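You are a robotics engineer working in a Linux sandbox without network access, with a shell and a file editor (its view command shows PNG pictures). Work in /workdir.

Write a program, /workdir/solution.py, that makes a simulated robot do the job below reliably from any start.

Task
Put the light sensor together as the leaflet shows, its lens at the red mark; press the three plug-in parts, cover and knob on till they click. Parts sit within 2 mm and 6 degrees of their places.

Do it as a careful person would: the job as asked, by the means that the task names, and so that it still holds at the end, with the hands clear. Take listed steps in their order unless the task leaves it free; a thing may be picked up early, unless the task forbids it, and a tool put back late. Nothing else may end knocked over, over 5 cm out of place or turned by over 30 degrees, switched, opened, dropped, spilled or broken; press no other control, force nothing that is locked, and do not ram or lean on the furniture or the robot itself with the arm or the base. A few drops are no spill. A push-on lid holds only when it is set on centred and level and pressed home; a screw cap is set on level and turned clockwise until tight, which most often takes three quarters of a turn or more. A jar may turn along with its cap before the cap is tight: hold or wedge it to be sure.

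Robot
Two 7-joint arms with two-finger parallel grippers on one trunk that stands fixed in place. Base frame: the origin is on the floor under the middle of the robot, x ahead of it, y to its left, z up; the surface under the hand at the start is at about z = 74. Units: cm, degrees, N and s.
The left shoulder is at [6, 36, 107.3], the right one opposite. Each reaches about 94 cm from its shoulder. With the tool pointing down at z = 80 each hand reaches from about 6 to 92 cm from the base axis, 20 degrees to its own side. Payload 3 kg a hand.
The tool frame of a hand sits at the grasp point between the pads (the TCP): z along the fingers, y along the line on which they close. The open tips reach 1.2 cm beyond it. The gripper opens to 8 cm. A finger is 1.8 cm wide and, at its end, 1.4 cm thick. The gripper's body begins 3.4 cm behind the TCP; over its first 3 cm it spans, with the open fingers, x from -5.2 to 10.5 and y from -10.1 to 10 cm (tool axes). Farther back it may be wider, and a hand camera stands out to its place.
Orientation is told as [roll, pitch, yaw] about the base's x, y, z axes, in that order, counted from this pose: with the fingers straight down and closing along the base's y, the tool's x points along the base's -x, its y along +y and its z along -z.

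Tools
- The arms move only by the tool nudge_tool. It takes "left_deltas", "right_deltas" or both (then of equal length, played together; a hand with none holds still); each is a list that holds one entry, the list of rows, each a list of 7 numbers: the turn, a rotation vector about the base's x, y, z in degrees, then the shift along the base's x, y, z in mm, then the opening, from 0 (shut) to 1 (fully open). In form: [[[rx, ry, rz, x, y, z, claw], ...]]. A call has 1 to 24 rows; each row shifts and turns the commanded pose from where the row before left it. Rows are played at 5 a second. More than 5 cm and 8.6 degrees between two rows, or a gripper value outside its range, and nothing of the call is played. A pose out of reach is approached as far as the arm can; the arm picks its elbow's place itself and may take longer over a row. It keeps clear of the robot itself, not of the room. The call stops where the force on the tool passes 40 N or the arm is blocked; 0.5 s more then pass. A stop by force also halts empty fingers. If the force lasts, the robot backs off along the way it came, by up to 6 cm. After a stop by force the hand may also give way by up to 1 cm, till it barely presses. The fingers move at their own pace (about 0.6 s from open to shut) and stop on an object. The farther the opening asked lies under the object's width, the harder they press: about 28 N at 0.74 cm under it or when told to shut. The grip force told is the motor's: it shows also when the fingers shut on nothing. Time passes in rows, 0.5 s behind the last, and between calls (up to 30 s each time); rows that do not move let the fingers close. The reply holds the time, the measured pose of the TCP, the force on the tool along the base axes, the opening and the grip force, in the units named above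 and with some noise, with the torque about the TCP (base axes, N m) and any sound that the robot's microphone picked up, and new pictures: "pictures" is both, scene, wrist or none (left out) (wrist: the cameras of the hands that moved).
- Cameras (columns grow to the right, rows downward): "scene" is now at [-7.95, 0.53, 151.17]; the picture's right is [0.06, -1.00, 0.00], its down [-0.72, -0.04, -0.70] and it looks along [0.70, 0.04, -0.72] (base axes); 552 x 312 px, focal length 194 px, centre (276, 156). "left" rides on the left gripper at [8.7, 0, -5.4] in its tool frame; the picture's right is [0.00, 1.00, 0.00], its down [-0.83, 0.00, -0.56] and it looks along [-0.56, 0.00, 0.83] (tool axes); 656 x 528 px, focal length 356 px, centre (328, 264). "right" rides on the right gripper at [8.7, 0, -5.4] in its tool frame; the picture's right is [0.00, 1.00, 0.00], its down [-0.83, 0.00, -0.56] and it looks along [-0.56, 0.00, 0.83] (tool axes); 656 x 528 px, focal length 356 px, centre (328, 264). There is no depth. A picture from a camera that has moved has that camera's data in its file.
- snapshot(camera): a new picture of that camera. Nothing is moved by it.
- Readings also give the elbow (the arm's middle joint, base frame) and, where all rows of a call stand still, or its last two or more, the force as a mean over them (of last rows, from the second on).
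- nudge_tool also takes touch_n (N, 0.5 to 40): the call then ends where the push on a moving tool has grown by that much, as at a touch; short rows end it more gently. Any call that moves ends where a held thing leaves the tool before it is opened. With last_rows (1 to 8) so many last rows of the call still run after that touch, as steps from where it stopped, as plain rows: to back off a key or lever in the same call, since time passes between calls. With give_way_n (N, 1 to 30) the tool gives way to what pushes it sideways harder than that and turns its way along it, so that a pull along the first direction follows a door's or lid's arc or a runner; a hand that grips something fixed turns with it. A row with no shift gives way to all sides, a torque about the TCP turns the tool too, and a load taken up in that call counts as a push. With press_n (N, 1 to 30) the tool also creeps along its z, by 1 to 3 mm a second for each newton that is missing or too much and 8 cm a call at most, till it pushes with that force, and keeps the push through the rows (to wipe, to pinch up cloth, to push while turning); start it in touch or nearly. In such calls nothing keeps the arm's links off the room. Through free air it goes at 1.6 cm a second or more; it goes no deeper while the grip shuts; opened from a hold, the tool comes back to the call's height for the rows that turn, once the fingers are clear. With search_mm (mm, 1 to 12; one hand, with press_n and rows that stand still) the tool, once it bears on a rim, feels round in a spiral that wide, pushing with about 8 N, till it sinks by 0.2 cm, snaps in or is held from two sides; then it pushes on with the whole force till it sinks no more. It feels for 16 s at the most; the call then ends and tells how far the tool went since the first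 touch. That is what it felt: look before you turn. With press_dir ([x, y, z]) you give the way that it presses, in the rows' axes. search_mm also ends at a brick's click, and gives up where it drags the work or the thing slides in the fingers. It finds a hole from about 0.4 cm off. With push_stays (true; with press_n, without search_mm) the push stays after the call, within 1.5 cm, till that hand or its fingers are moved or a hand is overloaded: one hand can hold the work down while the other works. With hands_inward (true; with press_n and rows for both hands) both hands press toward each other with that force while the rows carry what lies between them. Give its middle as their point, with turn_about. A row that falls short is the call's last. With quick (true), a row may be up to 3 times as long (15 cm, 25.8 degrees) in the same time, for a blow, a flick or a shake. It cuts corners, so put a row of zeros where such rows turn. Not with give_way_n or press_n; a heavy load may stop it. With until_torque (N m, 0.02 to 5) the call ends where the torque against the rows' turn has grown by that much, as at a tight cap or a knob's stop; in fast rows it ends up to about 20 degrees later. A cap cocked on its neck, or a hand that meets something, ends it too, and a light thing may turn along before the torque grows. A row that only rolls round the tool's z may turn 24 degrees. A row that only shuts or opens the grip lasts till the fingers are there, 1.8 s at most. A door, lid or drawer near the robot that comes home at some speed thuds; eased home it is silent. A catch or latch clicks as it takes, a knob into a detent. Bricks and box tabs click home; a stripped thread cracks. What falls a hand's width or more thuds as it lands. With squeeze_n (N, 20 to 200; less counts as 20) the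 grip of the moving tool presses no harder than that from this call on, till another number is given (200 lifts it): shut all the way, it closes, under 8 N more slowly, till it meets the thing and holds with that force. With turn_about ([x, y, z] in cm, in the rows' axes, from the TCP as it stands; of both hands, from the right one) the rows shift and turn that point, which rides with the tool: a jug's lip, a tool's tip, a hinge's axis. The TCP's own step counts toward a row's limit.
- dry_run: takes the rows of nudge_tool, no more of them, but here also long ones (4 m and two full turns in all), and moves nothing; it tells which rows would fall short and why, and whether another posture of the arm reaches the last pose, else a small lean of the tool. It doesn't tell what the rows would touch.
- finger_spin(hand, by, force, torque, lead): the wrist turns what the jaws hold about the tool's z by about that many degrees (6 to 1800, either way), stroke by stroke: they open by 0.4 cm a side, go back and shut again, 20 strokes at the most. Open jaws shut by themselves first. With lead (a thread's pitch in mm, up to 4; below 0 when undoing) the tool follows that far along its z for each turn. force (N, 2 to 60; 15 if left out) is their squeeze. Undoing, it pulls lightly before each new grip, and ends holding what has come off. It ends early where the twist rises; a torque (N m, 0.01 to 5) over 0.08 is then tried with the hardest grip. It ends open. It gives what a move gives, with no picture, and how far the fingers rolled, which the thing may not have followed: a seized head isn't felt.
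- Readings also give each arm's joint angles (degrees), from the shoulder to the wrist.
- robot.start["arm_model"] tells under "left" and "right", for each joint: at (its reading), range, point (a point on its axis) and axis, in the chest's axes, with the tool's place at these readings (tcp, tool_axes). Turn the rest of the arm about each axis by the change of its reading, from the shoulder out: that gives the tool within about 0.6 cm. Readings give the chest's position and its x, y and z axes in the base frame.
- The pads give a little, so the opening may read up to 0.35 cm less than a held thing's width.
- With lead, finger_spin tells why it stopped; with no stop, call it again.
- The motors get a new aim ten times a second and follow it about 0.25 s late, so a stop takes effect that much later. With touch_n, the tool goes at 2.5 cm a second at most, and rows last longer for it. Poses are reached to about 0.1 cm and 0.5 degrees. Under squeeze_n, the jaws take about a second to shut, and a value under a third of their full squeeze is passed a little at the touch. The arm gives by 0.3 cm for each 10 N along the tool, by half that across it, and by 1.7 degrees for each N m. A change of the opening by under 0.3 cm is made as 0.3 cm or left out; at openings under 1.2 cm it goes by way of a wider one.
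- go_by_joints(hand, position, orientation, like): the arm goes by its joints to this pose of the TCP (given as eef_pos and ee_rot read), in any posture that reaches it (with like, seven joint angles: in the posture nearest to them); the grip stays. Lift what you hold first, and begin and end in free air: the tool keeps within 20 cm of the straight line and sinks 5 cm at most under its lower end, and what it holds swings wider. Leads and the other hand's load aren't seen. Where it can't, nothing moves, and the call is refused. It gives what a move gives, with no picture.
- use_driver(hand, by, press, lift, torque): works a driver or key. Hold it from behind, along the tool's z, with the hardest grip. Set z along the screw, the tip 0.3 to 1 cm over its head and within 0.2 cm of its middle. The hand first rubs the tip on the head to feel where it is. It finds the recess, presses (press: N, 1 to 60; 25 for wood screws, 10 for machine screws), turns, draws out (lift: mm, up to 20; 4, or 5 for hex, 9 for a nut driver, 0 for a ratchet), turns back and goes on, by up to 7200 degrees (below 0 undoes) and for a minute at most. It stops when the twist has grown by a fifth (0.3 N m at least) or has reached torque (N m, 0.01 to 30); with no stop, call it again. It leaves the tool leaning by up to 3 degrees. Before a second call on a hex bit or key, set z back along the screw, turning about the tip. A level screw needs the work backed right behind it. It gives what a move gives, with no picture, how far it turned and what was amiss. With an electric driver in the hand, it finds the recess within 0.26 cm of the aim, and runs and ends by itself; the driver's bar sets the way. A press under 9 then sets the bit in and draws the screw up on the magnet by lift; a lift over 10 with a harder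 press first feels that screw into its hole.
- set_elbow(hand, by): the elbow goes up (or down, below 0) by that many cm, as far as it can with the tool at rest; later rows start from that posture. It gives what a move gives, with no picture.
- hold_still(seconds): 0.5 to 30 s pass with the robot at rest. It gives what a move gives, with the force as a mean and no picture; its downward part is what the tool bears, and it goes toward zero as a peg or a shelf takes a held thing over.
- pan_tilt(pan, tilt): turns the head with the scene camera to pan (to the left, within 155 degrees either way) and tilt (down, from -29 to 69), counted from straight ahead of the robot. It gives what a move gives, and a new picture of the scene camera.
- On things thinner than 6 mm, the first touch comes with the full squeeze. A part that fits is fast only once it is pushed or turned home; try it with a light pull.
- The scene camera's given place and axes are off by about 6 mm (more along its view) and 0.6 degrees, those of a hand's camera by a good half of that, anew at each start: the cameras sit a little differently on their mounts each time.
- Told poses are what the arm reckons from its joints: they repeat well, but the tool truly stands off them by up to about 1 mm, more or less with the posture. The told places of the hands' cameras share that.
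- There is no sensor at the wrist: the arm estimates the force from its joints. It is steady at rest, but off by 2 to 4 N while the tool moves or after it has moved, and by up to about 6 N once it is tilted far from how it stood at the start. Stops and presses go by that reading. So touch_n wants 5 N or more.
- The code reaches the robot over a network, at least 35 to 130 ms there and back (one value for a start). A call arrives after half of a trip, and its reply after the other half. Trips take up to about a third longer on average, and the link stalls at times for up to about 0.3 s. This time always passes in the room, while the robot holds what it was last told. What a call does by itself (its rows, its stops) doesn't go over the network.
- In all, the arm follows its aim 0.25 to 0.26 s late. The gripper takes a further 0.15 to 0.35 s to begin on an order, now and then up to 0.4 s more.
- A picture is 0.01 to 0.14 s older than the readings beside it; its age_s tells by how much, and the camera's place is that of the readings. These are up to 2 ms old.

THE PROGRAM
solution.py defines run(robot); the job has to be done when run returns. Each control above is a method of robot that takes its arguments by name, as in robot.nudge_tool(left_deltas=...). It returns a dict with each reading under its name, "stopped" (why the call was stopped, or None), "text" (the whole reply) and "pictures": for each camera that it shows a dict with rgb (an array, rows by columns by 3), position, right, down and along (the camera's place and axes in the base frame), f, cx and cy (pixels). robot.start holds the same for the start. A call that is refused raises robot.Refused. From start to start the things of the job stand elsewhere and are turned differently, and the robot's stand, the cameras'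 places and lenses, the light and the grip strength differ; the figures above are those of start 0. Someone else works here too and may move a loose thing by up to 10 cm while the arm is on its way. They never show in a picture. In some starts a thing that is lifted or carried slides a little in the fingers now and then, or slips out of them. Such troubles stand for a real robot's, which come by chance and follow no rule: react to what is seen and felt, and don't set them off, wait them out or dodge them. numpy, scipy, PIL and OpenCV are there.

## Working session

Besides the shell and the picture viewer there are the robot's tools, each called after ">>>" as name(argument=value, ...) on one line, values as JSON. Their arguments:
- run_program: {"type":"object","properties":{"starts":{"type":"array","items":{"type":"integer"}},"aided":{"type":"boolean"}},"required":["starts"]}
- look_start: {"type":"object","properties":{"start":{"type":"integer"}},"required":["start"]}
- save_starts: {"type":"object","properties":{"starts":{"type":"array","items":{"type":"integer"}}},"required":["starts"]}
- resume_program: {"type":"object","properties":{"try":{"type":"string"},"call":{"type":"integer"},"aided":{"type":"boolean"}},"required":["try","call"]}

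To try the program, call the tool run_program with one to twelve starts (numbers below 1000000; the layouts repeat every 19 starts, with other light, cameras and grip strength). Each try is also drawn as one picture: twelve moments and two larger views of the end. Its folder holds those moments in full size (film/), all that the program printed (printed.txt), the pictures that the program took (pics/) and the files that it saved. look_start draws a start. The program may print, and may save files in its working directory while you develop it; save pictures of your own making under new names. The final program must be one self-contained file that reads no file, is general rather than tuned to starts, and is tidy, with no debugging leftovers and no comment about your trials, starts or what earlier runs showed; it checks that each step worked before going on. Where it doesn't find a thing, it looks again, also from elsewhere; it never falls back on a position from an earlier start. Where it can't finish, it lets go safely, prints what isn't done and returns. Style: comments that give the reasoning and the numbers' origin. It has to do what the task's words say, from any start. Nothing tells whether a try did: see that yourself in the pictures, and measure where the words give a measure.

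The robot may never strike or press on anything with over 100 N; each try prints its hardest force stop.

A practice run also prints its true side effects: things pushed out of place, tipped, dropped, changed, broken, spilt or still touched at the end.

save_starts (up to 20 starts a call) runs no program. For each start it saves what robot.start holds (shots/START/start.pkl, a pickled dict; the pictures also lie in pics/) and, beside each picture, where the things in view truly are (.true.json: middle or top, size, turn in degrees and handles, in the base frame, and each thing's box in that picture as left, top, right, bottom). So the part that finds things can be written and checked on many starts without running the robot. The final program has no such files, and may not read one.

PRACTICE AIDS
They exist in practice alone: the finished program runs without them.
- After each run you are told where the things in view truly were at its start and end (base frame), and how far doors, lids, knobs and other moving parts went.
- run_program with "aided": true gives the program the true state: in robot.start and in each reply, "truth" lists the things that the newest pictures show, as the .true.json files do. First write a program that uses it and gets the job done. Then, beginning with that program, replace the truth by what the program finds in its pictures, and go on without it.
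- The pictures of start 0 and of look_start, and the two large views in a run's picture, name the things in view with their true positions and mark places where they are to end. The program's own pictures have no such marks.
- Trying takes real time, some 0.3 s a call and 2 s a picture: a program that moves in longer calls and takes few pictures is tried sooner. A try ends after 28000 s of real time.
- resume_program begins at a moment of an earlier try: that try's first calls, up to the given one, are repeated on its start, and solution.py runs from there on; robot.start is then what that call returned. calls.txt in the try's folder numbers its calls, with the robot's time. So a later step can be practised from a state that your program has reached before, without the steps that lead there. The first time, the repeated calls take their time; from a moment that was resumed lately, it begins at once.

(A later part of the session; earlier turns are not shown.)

```bash
mkdir -p /workdir/dev && cd /workdir && cat > dev/base.py <<'E'
import numpy as np, pickle, cv2
from scipy.spatial.transform import Rotation as Rot
R0=np.diag([-1.,1.,-1.])
CAM_P=np.array([8.7,0,-5.4]); a_=np.radians(34.3)
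CAM_R=np.array([[0,1,0],[-np.cos(a_),0,-np.sin(a_)],[-np.sin(a_),0,np.cos(a_)]]).T
def rpy(r,p,y): return Rot.from_euler('xyz',[r,p,y],degrees=True).as_matrix()@R0
class Bot:
    def __init__(s,robot):
        s.r=robot; s.last=robot.start; s.claw={h:min(1,robot.start[h+'_grip_width']/8) for h in('left','right')}; s.log=[]
    def pose(s,h): return np.array(s.last[h+'_eef_pos']),rpy(*s.last[h+'_ee_rot'])
    def move(s,h,p,R=None,claw=None,step=4.0,pictures='none',**kw):
        p0,Ra=s.pose(h); R=Ra if R is None else R
        if claw is not None: s.claw[h]=claw
        rv=Rot.from_matrix(R@Ra.T).as_rotvec(degrees=True); d=np.array(p)-p0
        n=int(max(1,np.ceil(np.linalg.norm(d)/step),np.ceil(np.linalg.norm(rv)/8)))
        row=[*(rv/n),*(d*10/n),s.claw[h]]
        while n>0:
            k=min(n,24); n-=k
            s.last=s.r.nudge_tool(**{h+'_deltas':[[[float(x) for x in row]]*k]},pictures=pictures if n==0 else 'none',**kw)
            if s.last['stopped']: print('stopped',s.last['stopped']); break
        return s.last
    def snap(s,h,tag=''):
        r=s.r.snapshot(camera=h); s.last=r if h+'_eef_pos' in r or 'left_eef_pos' in r else s.last
        pic=dict(r['pictures'][h]); pic['tag']=tag; pic['cam']=h
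        pic['reading']={k:v for k,v in r.items() if k!='pictures'}
        s.log.append(pic); return pic
    def look(s,h,target,dist,R,tag=''):
        c=np.array(target)-dist*(R@CAM_R[:,2]); s.move(h,c-R@CAM_P,R); s.last=s.r.hold_still(seconds=0.5); return s.snap(h,tag)
    def save(s,name='log.pkl'): pickle.dump(s.log,open(name,'wb'))
E
cat > dev/e1.py <<'E'
def run(robot):
    b=Bot(robot)
    r=robot.pan_tilt(pan=0,tilt=35); print(r['text'])
    b.move('right',[45,-35,105])
    b.look('left',[94,0,88],34,rpy(0,-40,0),'leaf'); print(b.last['text'])
    for y in (12,0,-12):
        b.look('left',[96,y,93],21,rpy(0,-40,0),'leaf')
        b.look('left',[92,y,84],21,rpy(0,-30,0),'leaf')
    print(b.last['text'])
    b.move('left',[60,0,100],rpy(0,0,0))
    b.look('left',[71,-1,75],30,rpy(0,20,0),'over')
    b.look('left',[69,-1,76],17,rpy(0,20,0),'base')
    print(b.last['text'])
    b.save()
E
cat dev/base.py dev/e1.py > solution.py
```

```text
(no output)
```

>>> run_program(starts=[0], aided=true)

```text
start 0: the program ran to its end; ended at 31 s after 30 calls; force stops 0; side effects: none; picture: runs/002_start0/film.png
truly, at the start (base frame, cm): lens panel middle [79.0, -3.2, 75.2], turned 179.0 degrees; socket panel middle [69.7, 17.8, 75.7], turned -12.0 degrees; circuit board middle [73.5, 11.5, 77.7], turned -90.0 degrees; relay middle [76.1, 3.7, 75.5], turned 68.0 degrees; blade fuse middle [79.0, -8.7, 75.1], turned -117.0 degrees; terminal plug middle [73.9, -14.6, 75.3], turned -165.0 degrees; sensor cover middle [64.5, -16.0, 76.1], turned -88.0 degrees; trimmer knob middle [80.9, -13.6, 74.6], turned 179.0 degrees; yellow cloth middle [61.6, -48.0, 75.7], its own corners [[71.7, -45.4, 74.8], [69.6, -53.5, 74.1], [56.4, -51.5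, 74.1], [56.7, -37.9, 74.1]], 29% lying open; sensor base middle [69.0, -1.0, 76.7], turned -90.0 degrees; sensor kit board middle [69.0, -1.0, 75.1], turned -90.0 degrees; grey t-shirt middle [65.7, 46.7, 78.4], its own corners (two of the hem, then the upper outer ends) [[66.6, 37.3, 74.4], [63.8, 47.7, 74.2], [78.6, 38.6, 75.2], [59.8, 39.8, 74.1]], the middle of its top edge [69.0, 57.7, 74.4], 12% lying open
truly, at the end (base frame, cm): lens panel middle [79.0, -3.2, 75.2], turned 179.0 degrees; socket panel middle [69.7, 17.8, 75.7], turned -12.0 degrees; circuit board middle [73.5, 11.5, 77.7], turned -90.0 degrees; relay middle [76.1, 3.7, 75.5], turned 68.0 degrees; blade fuse middle [79.0, -8.7, 75.1], turned -117.0 degrees; terminal plug middle [73.9, -14.6, 75.3], turned -165.0 degrees; sensor cover middle [64.5, -16.0, 76.1], turned -88.0 degrees; sensor base middle [69.0, -1.0, 76.7], turned -90.0 degrees; sensor kit board middle [69.0, -1.0, 75.1], turned -90.0 degrees; sensor leaflet middle [94.2, -0.1, 87.3], turned -87.0 degrees; yellow cloth middle [61.6, -48.0, 75.7], its own corners [[71.7, -45.4, 74.8], [69.6, -53.5, 74.1], [56.4, -51.5, 74.1], [56.7, -37.9, 74.1]], 29% lying open
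ht_joint angles: [5.6, -18.5, 4.9, 142.3, 1.9, 56.2, 9.2]
right_elbow: [3.69, -35.5, 139.9]
chest position: [-0.02, -0.01, 107.29]
chest axes: [[1.0, 0.0, 0.0], [0.0, 1.0, 0.0], [0.0, 0.0, 1.0]]
head pan, tilt: [0.0, 35.1]
t: 6.1
left_eef_pos: [71.45, 0.12, 98.69]
left_ee_rot: [0.1, -39.8, -0.1]
left_force: [0.7, -1.4, -1.1]
left_mean force: [0.83, -1.51, -1.05]
left_moment: [0.07, -0.11, 0.03]
left_grip_width: 8.0
left_grip_force: 0.1
left_joint angles: [32.2, 28.7, -4.1, 101.2, -49.8, 21.6, 71.6]
left_elbow: [25.31, 24.6, 131.11]
right_eef_pos: [44.94, -34.97, 105.02]
right_ee_rot: [0.0, 0.0, 0.0]
right_force: [0.1, 2.0, 0.5]
right_mean force: [0.14, 1.8, 0.61]
right_moment: [-0.09, -0.11, 0.01]
right_grip_width: 8.0
right_grip_force: 0.1
right_joint angles: [2.0, -26.5, -0.5, 148.8, -0.3, 57.7, 1.7]
right_elbow: [-0.69, -36.29, 139.29]
chest position: [-0.02, -0.01, 107.29]
chest axes: [[1.0, 0.0, 0.0], [0.0, 1.0, 0.0], [0.0, 0.0, 1.0]]
head pan, tilt: [0.0, 35.1]
t: 22.5
left_eef_pos: [84.74, -7.48, 97.12]
left_ee_rot: [0.0, -36.1, 0.0]
left_force: [-1.0, -0.5, 0.9]
left_mean force: [-0.82, -0.57, 0.74]
left_moment: [0.06, -0.01, 0.04]
left_grip_width: 8.0
left_grip_force: 0.0
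left_joint angles: [31.0, 73.4, 2.1, 26.5, -25.7, 50.9, 42.2]
left_elbow: [33.81, 18.89, 108.4]
right_eef_pos: [44.98, -34.97, 105.0]
right_ee_rot: [0.0, 0.0, 0.0]
right_force: [-1.5, 1.4, 0.6]
right_mean force: [-1.45, 1.52, 0.77]
right_moment: [-0.22, -0.12, 0.11]
right_grip_width: 8.0
right_grip_force: 0.1
right_joint angles: [2.0, -26.4, -0.5, 148.8, -0.3, 57.6, 1.7]
right_elbow: [-0.69, -36.29, 139.29]
chest position: [-0.02, -0.01, 107.29]
chest axes: [[1.0, 0.0, 0.0], [0.0, 1.0, 0.0], [0.0, 0.0, 1.0]]
head pan, tilt: [0.0, 35.1]
t: 30.8
left_eef_pos: [70.26, -0.9, 89.26]
left_ee_rot: [-0.1, 19.7, 0.0]
left_force: [-1.2, 0.8, -1.1]
left_mean force: [-1.18, 0.69, -1.13]
left_moment: [-0.16, -0.05, -0.16]
left_grip_width: 8.0
left_grip_force: 0.0
left_joint angles: [23.4, 73.7, 15.0, 24.7, -4.8, 99.4, 29.9]
left_elbow: [35.0, 21.09, 108.5]
right_eef_pos: [44.98, -34.97, 105.0]
right_ee_rot: [0.0, 0.0, 0.0]
right_force: [-1.8, 1.0, 0.6]
right_mean force: [-1.74, 0.97, 0.7]
right_moment: [0.08, -0.24, -0.06]
right_grip_width: 8.0
right_grip_force: 0.1
right_joint angles: [2.0, -26.4, -0.5, 148.8, -0.3, 57.6, 1.7]
right_elbow: [-0.6, -36.29, 139.29]
chest position: [-0.02, -0.01, 107.29]
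chest axes: [[1.0, 0.0, 0.0], [0.0, 1.0, 0.0], [0.0, 0.0, 1.0]]
head pan, tilt: [0.0, 35.1]
```

```bash
cd /workdir; ls -R runs/002_start0; cat runs/002_start0/calls.txt | cut -c1-200 | head -20; head -c 1500 runs/002_start0/printed.txt
```

```text
runs/002_start0:
calls.txt
film
film.png
log.pkl
pics
printed.txt
solution.py

runs/002_start0/film:
00_0s.png
01_1s.png
02_1s.png
03_9s.png
04_15s.png
05_15s.png
06_20s.png
07_20s.png
08_26s.png
09_31s.png
10_31s.png
11_31s.png

runs/002_start0/pics:
000_left.json
000_left.png
000_right.json
000_right.png
000_scene.json
000_scene.png
001_scene.json
001_scene.png
005_left.json
005_left.png
009_left.json
009_left.png
012_left.json
012_left.png
016_left.json
016_left.png
019_left.json
019_left.png
023_left.json
023_left.png
026_left.json
026_left.png
031_left.json
031_left.png
034_left.json
034_left.png
1 1.2 s pan_tilt
2 2.3 s nudge_tool
3 5.0 s nudge_tool
4 6.1 s hold_still
5 6.2 s snapshot
6 8.6 s nudge_tool
7 9.7 s hold_still
8 9.8 s snapshot
9 10.9 s nudge_tool
10 12.0 s hold_still
11 12.1 s snapshot
12 13.5 s nudge_tool
13 14.6 s hold_still
14 14.7 s snapshot
15 15.9 s nudge_tool
16 17.0 s hold_still
17 17.1 s snapshot
18 19.2 s nudge_tool
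19 20.4 s hold_still
20 20.4 s snapshot
t: 1.2
left_eef_pos: [55.15, 19.4, 106.21]
left_ee_rot: [0.0, 0.0, 0.1]
left_force: [0.1, -0.1, 0.0]
left_moment: [0.01, 0.0, 0.0]
left_grip_width: 8.0
left_grip_force: 0.1
left_joint angles: [12.7, -4.3, 5.8, 125.0, 0.5, 59.3, 18.4]
left_elbow: [11.51, 33.9, 139.39]
right_eef_pos: [48.36, -27.97, 104.68]
right_ee_rot: [0.0, 0.0, 0.0]
right_force: [0.2, -0.1, 0.1]
right_moment: [0.01, 0.02, -0.01]
right_grip_width: 8.0
right_grip_force: 0.1
right_joint angles: [5.6, -18.5, 4.9, 142.3, 1.9, 56.2, 9.2]
right_elbow: [3.69, -35.5, 139.9]
chest position: [-0.02, -0.01, 107.29]
chest axes: [[1.0, 0.0, 0.0], [0.0, 1.0, 0.0], [0.0, 0.0, 1.0]]
head pan, tilt: [0.0, 35.1]
t: 6.1
left_eef_pos: [71.45, 0.12, 98.69]
left_ee_rot: [0.1, -39.8, -0.1]
left_force: [0.7, -1.4, -1.1]
left_mean force: [0.83, -1.51, -1.05]
left_moment: [0.07, -0.11, 0.03]
left_grip_width: 8.0
left_grip_force: 0.1
left_joint angles: [32.2, 28.7, -4.1, 101.2, -49.8, 21.6, 71.6]
left_elbow: [25.31, 24.6, 131.11]
right_eef_pos: [44.94, -34.97, 105.02]
right_ee_rot: [0.0, 0.0, 0.0]
right_force: [0.1, 2.0, 0.5]
right_mean force: [0.14, 1.8, 0.61]
right_moment: [-0.09, -0.11, 0.01]
right_grip_width: 8.0
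right_grip_force: 0.1
right_joint angles: [2.0, -26.5, -0.5, 148.8, -0.3, 57.7, 1.7]
right_elbow: [-0.69, -36.29, 139.29]
chest position: [-0.02, -0.01, 107.29]
chest axes: [[1.0, 0.0, 0.0], [0.0, 1.0, 0.0], [0.0, 0.0, 1.0]]
head pan, tilt: [0.0, 35.1]
t: 22.5
left_eef_pos: [84.74, -7.48, 97.12]
left_ee_rot: [0.0, -36.1, 
```

View /workdir/runs/002_start0/film.png

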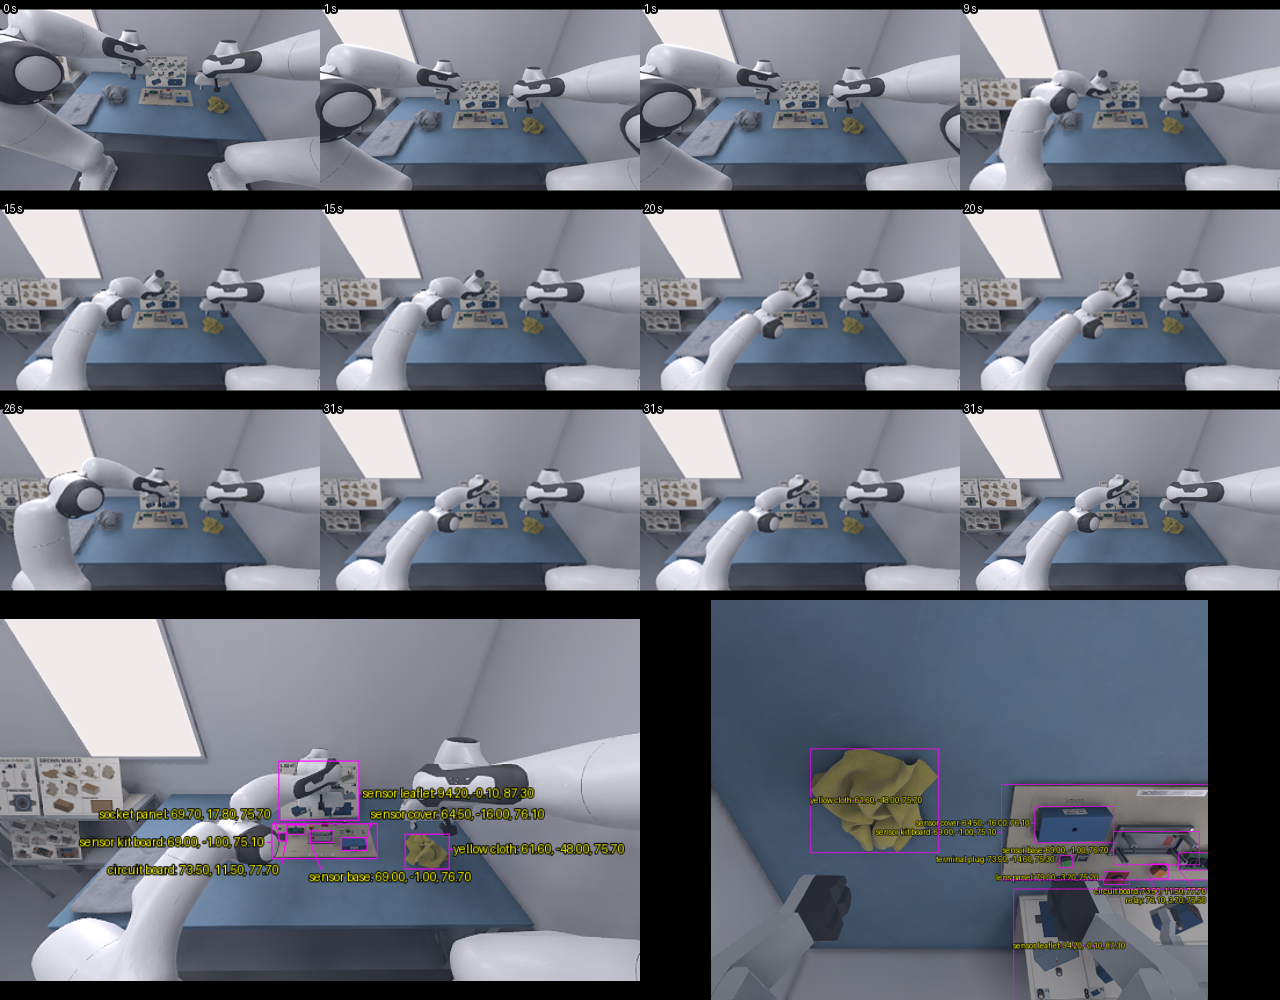

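```bash
cd /workdir; mkdir -p v; cat > dev/up.py <<'E'
import sys,cv2
for i,f in enumerate(sys.argv[1:]):
    im=cv2.imread(f); im=cv2.rotate(im,cv2.ROTATE_180)
    cv2.imwrite(f'v/u{i}.png',cv2.resize(im,None,fx=2,fy=2,interpolation=cv2.INTER_CUBIC))
E
python3 dev/up.py runs/002_start0/pics/0{05,09,12,16,19,23,26,31,34}_left.png
```

```text
(no output)
```

View /workdir/v/u0.png

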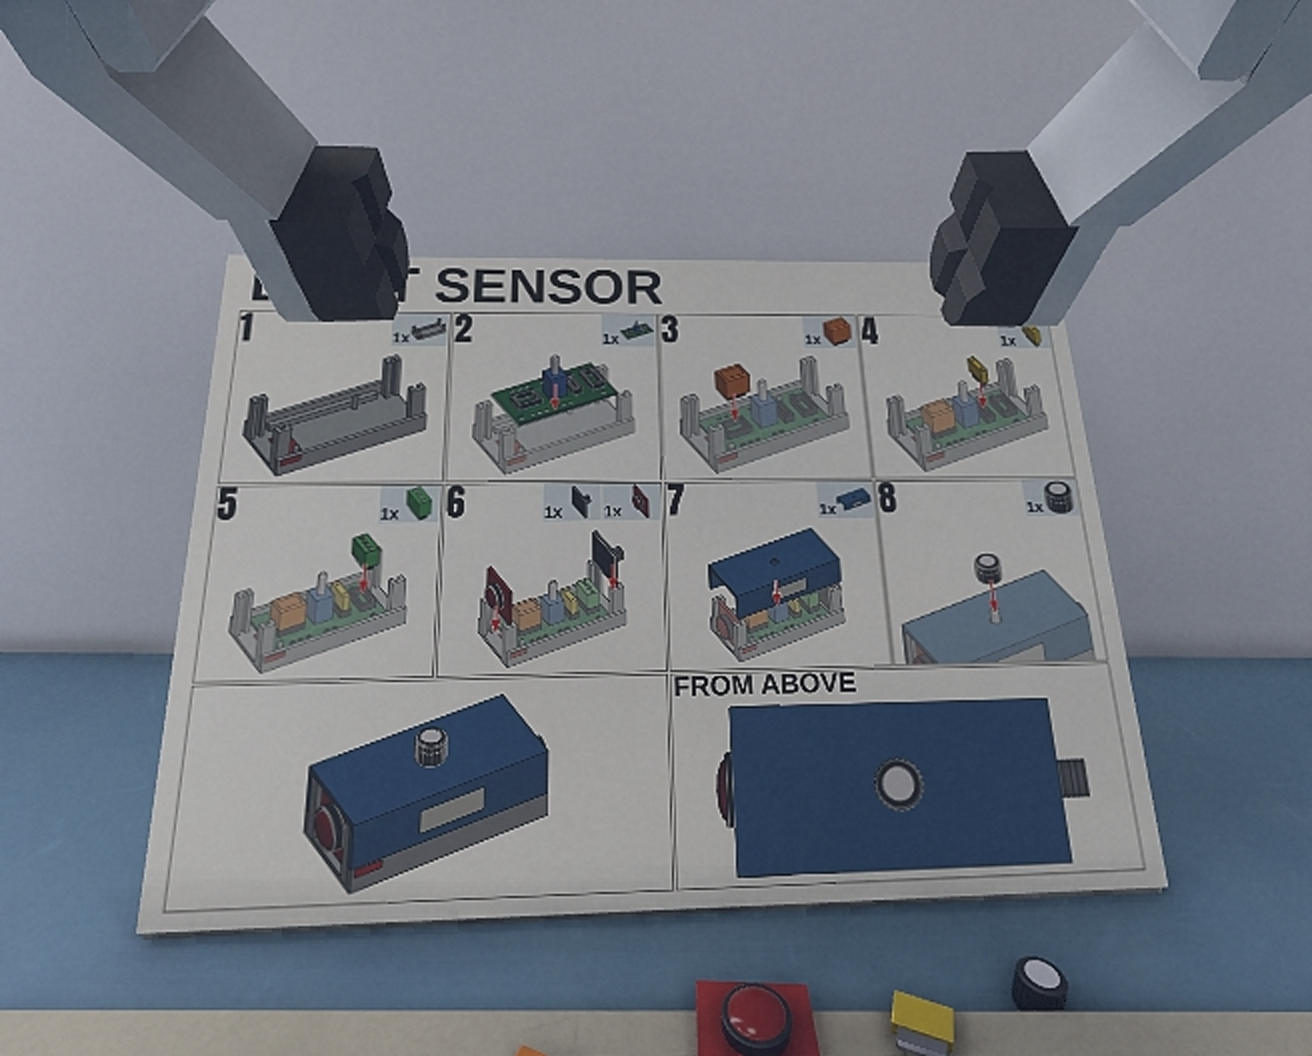

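View /workdir/v/u1.png

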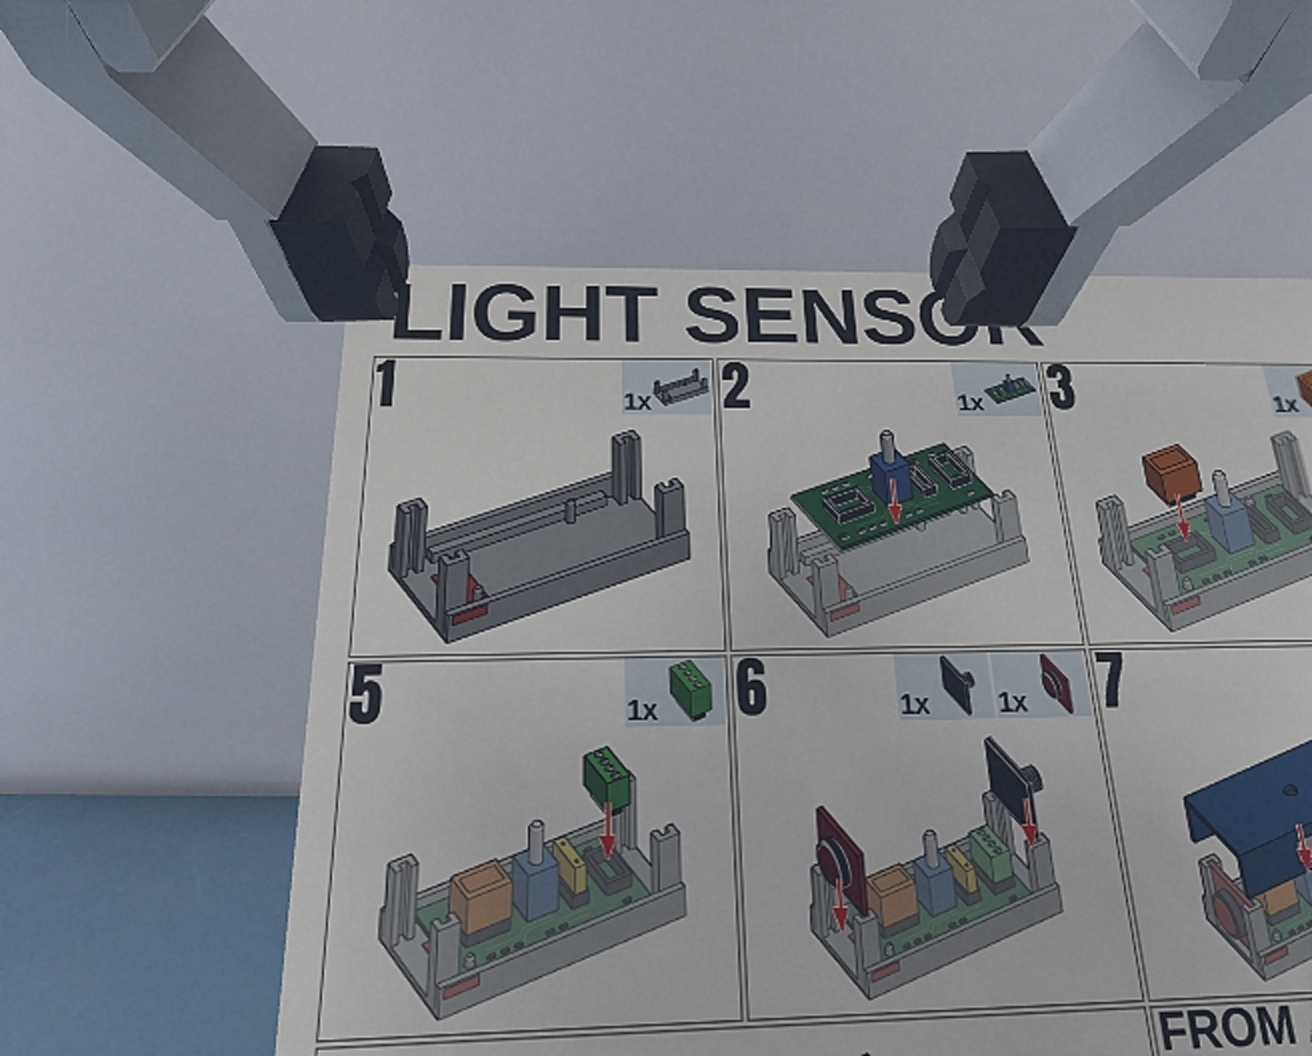

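View /workdir/v/u3.png

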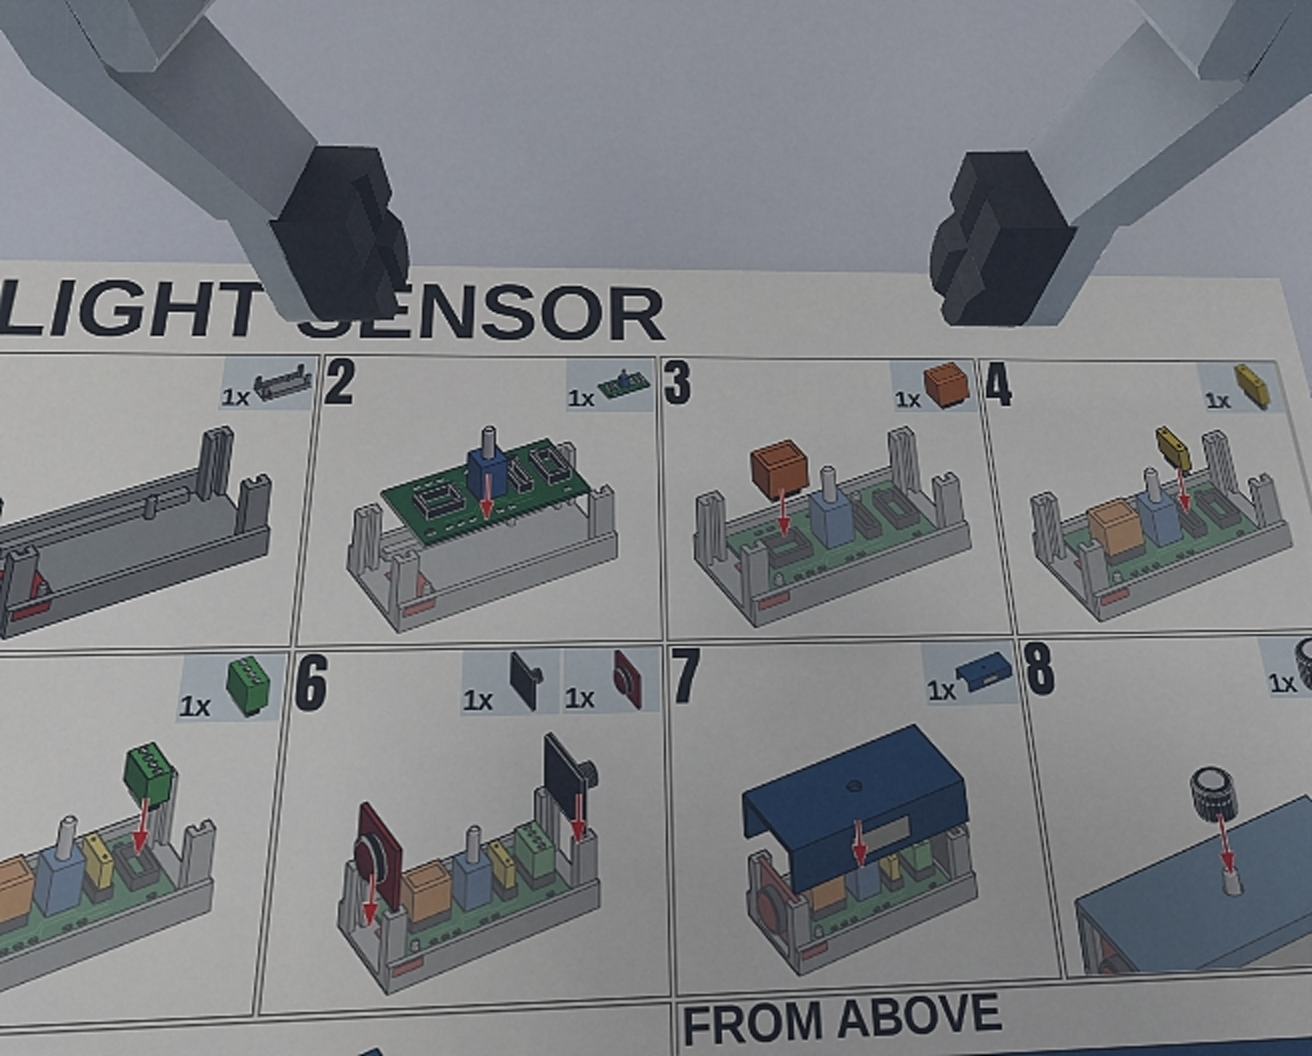

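View /workdir/v/u8.png

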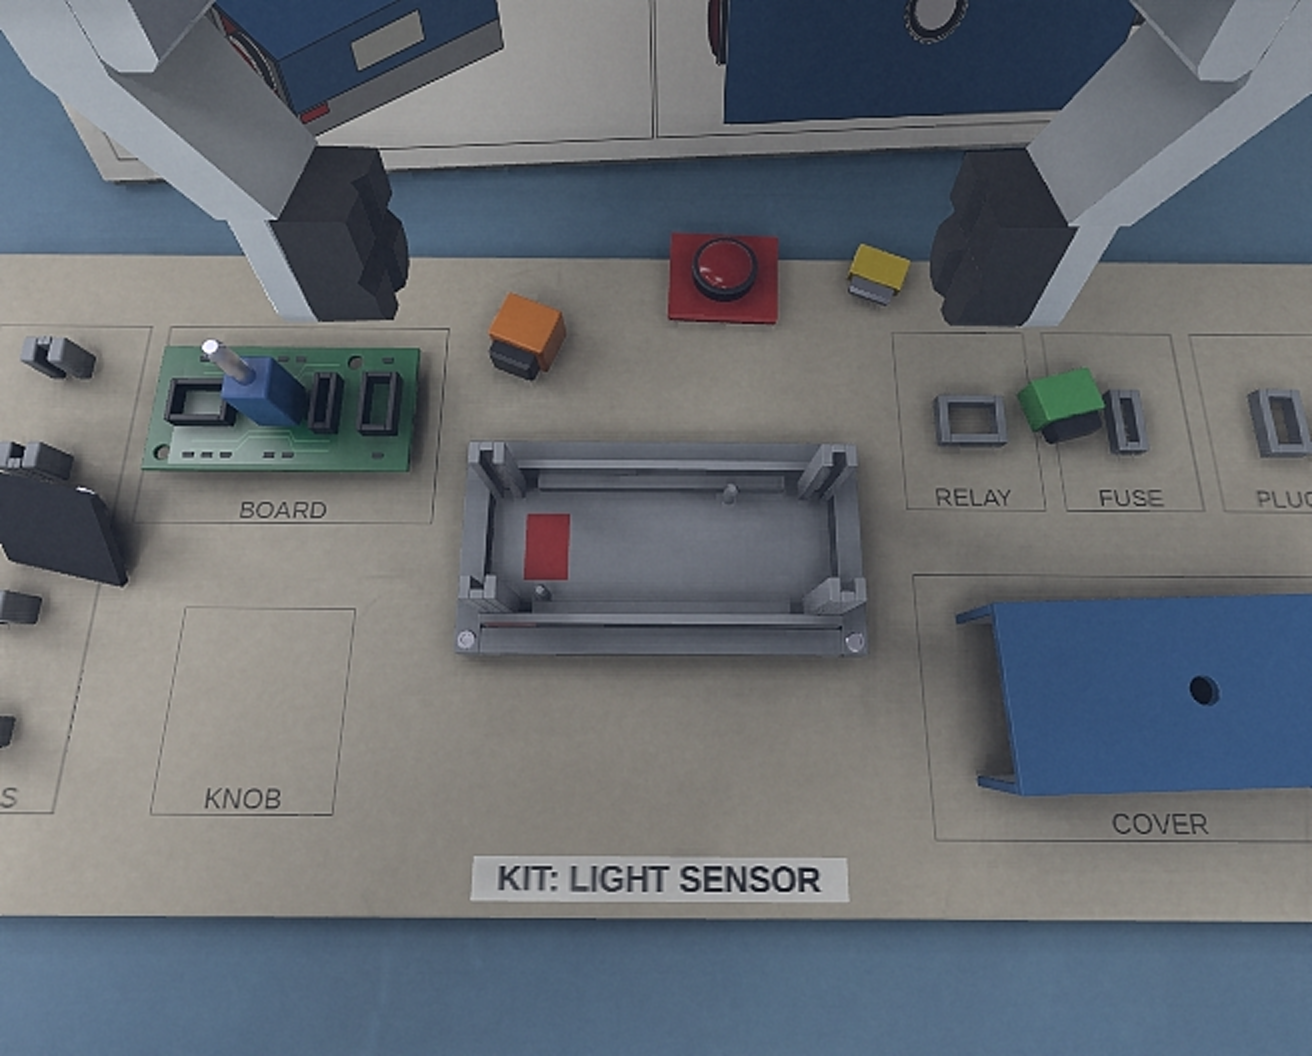

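View /workdir/v/u7.png

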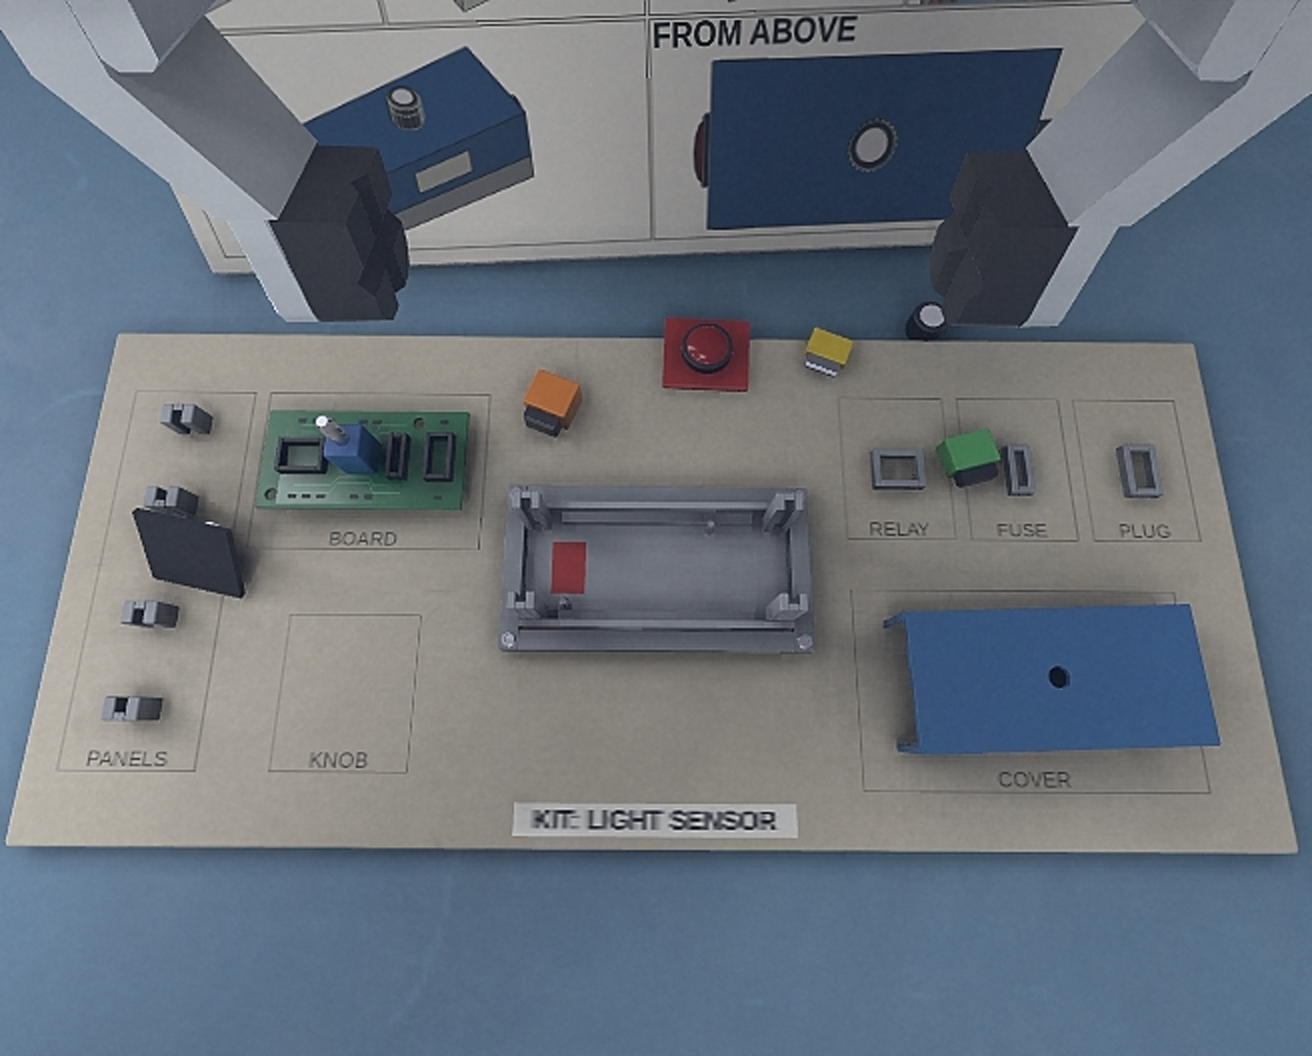

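View /workdir/v/u4.png

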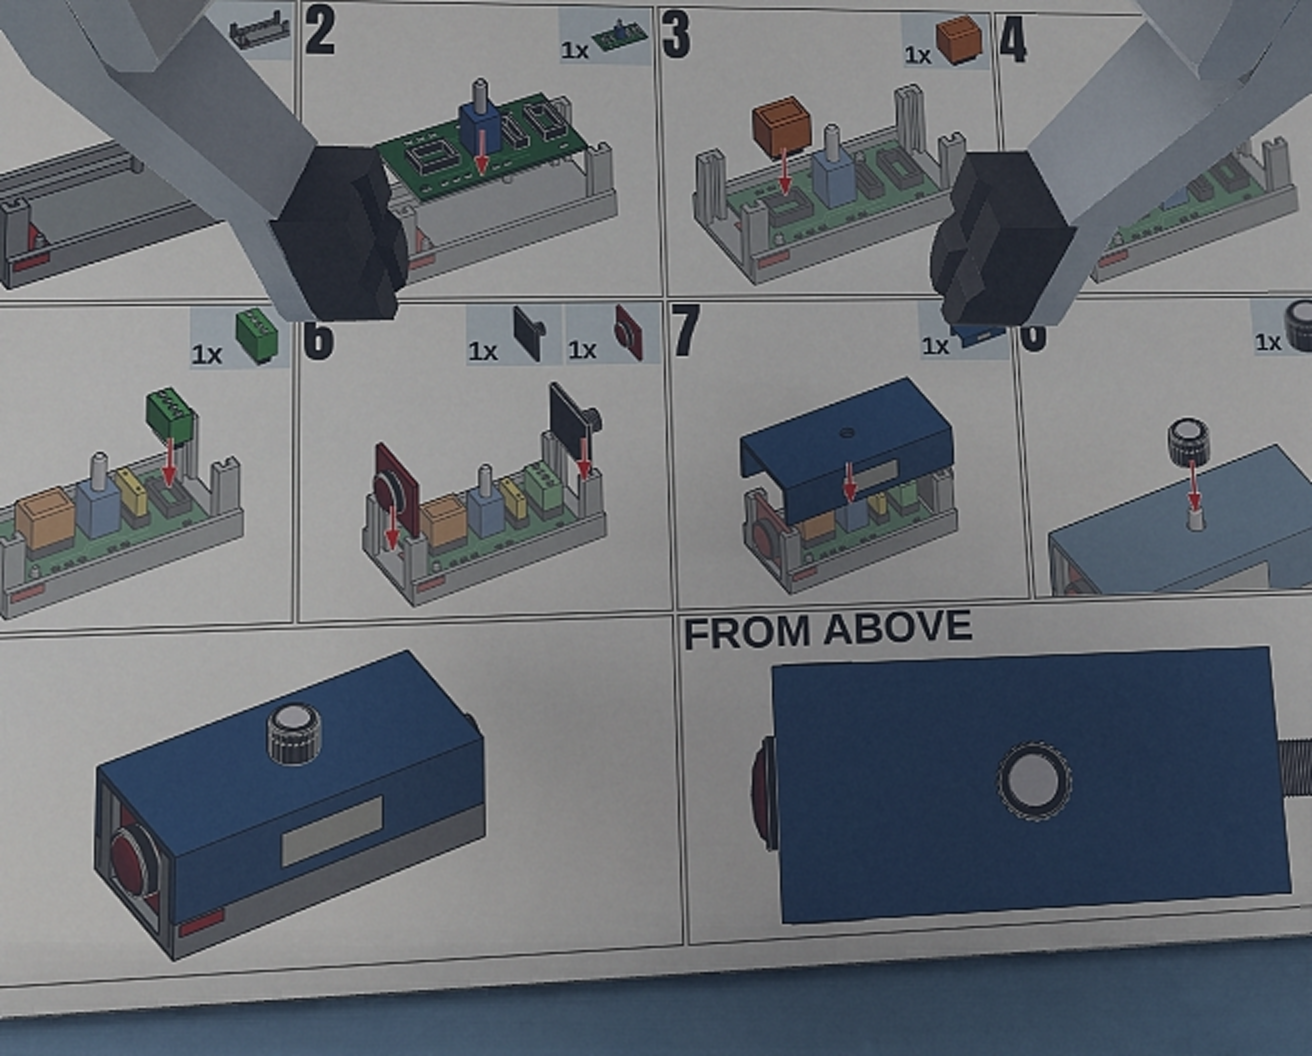

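```bash
cd /workdir; python3 -c "
import cv2,numpy as np
def top(s):
    import pickle
    d=pickle.load(open(f'shots/{s}/start.pkl','rb'))
    import json
    th={}
    for c in ['scene','left','right']:
        for t in json.load(open(f'shots/{s}/pics/000_{c}.true.json'))['things']: th[t['name']]=t
    c=th['sensor base']['centre']
    ys=c[1]+30-np.arange(600)/10; xs=c[0]+17-np.arange(300)/10
    Y,X=np.meshgrid(ys,xs); P=np.dstack([X,Y,np.full_like(X,75)])
    out=np.zeros((300,600,3),np.uint8); best=np.full((300,600),1e9)
    for h in ['left','right']:
        p=d['pictures'][h]; q=P-p['position']; z=q@p['along']; u=q@p['right']/z*p['f']+p['cx']; v=q@p['down']/z*p['f']+p['cy']
        im=cv2.remap(p['rgb'],u.astype('f4'),v.astype('f4'),cv2.INTER_CUBIC)
        sc=np.abs(u-328)+1e4*((v<0)|(v>527)); m=sc<best; out[m]=im[m]; best[m]=sc[m]
    cv2.putText(out,str(s),(5,20),0,.7,(255,255,0),2)
    return out[...,::-1]
ims=[top(s) for s in range(19)]; ims.append(ims[0]*0)
cv2.imwrite('v/a.png',np.vstack([np.hstack(ims[i:i+2]) for i in range(0,10,2)]))
cv2.imwrite('v/b.png',np.vstack([np.hstack(ims[i:i+2]) for i in range(10,20,2)]))
"
```

```text
(no output)
```

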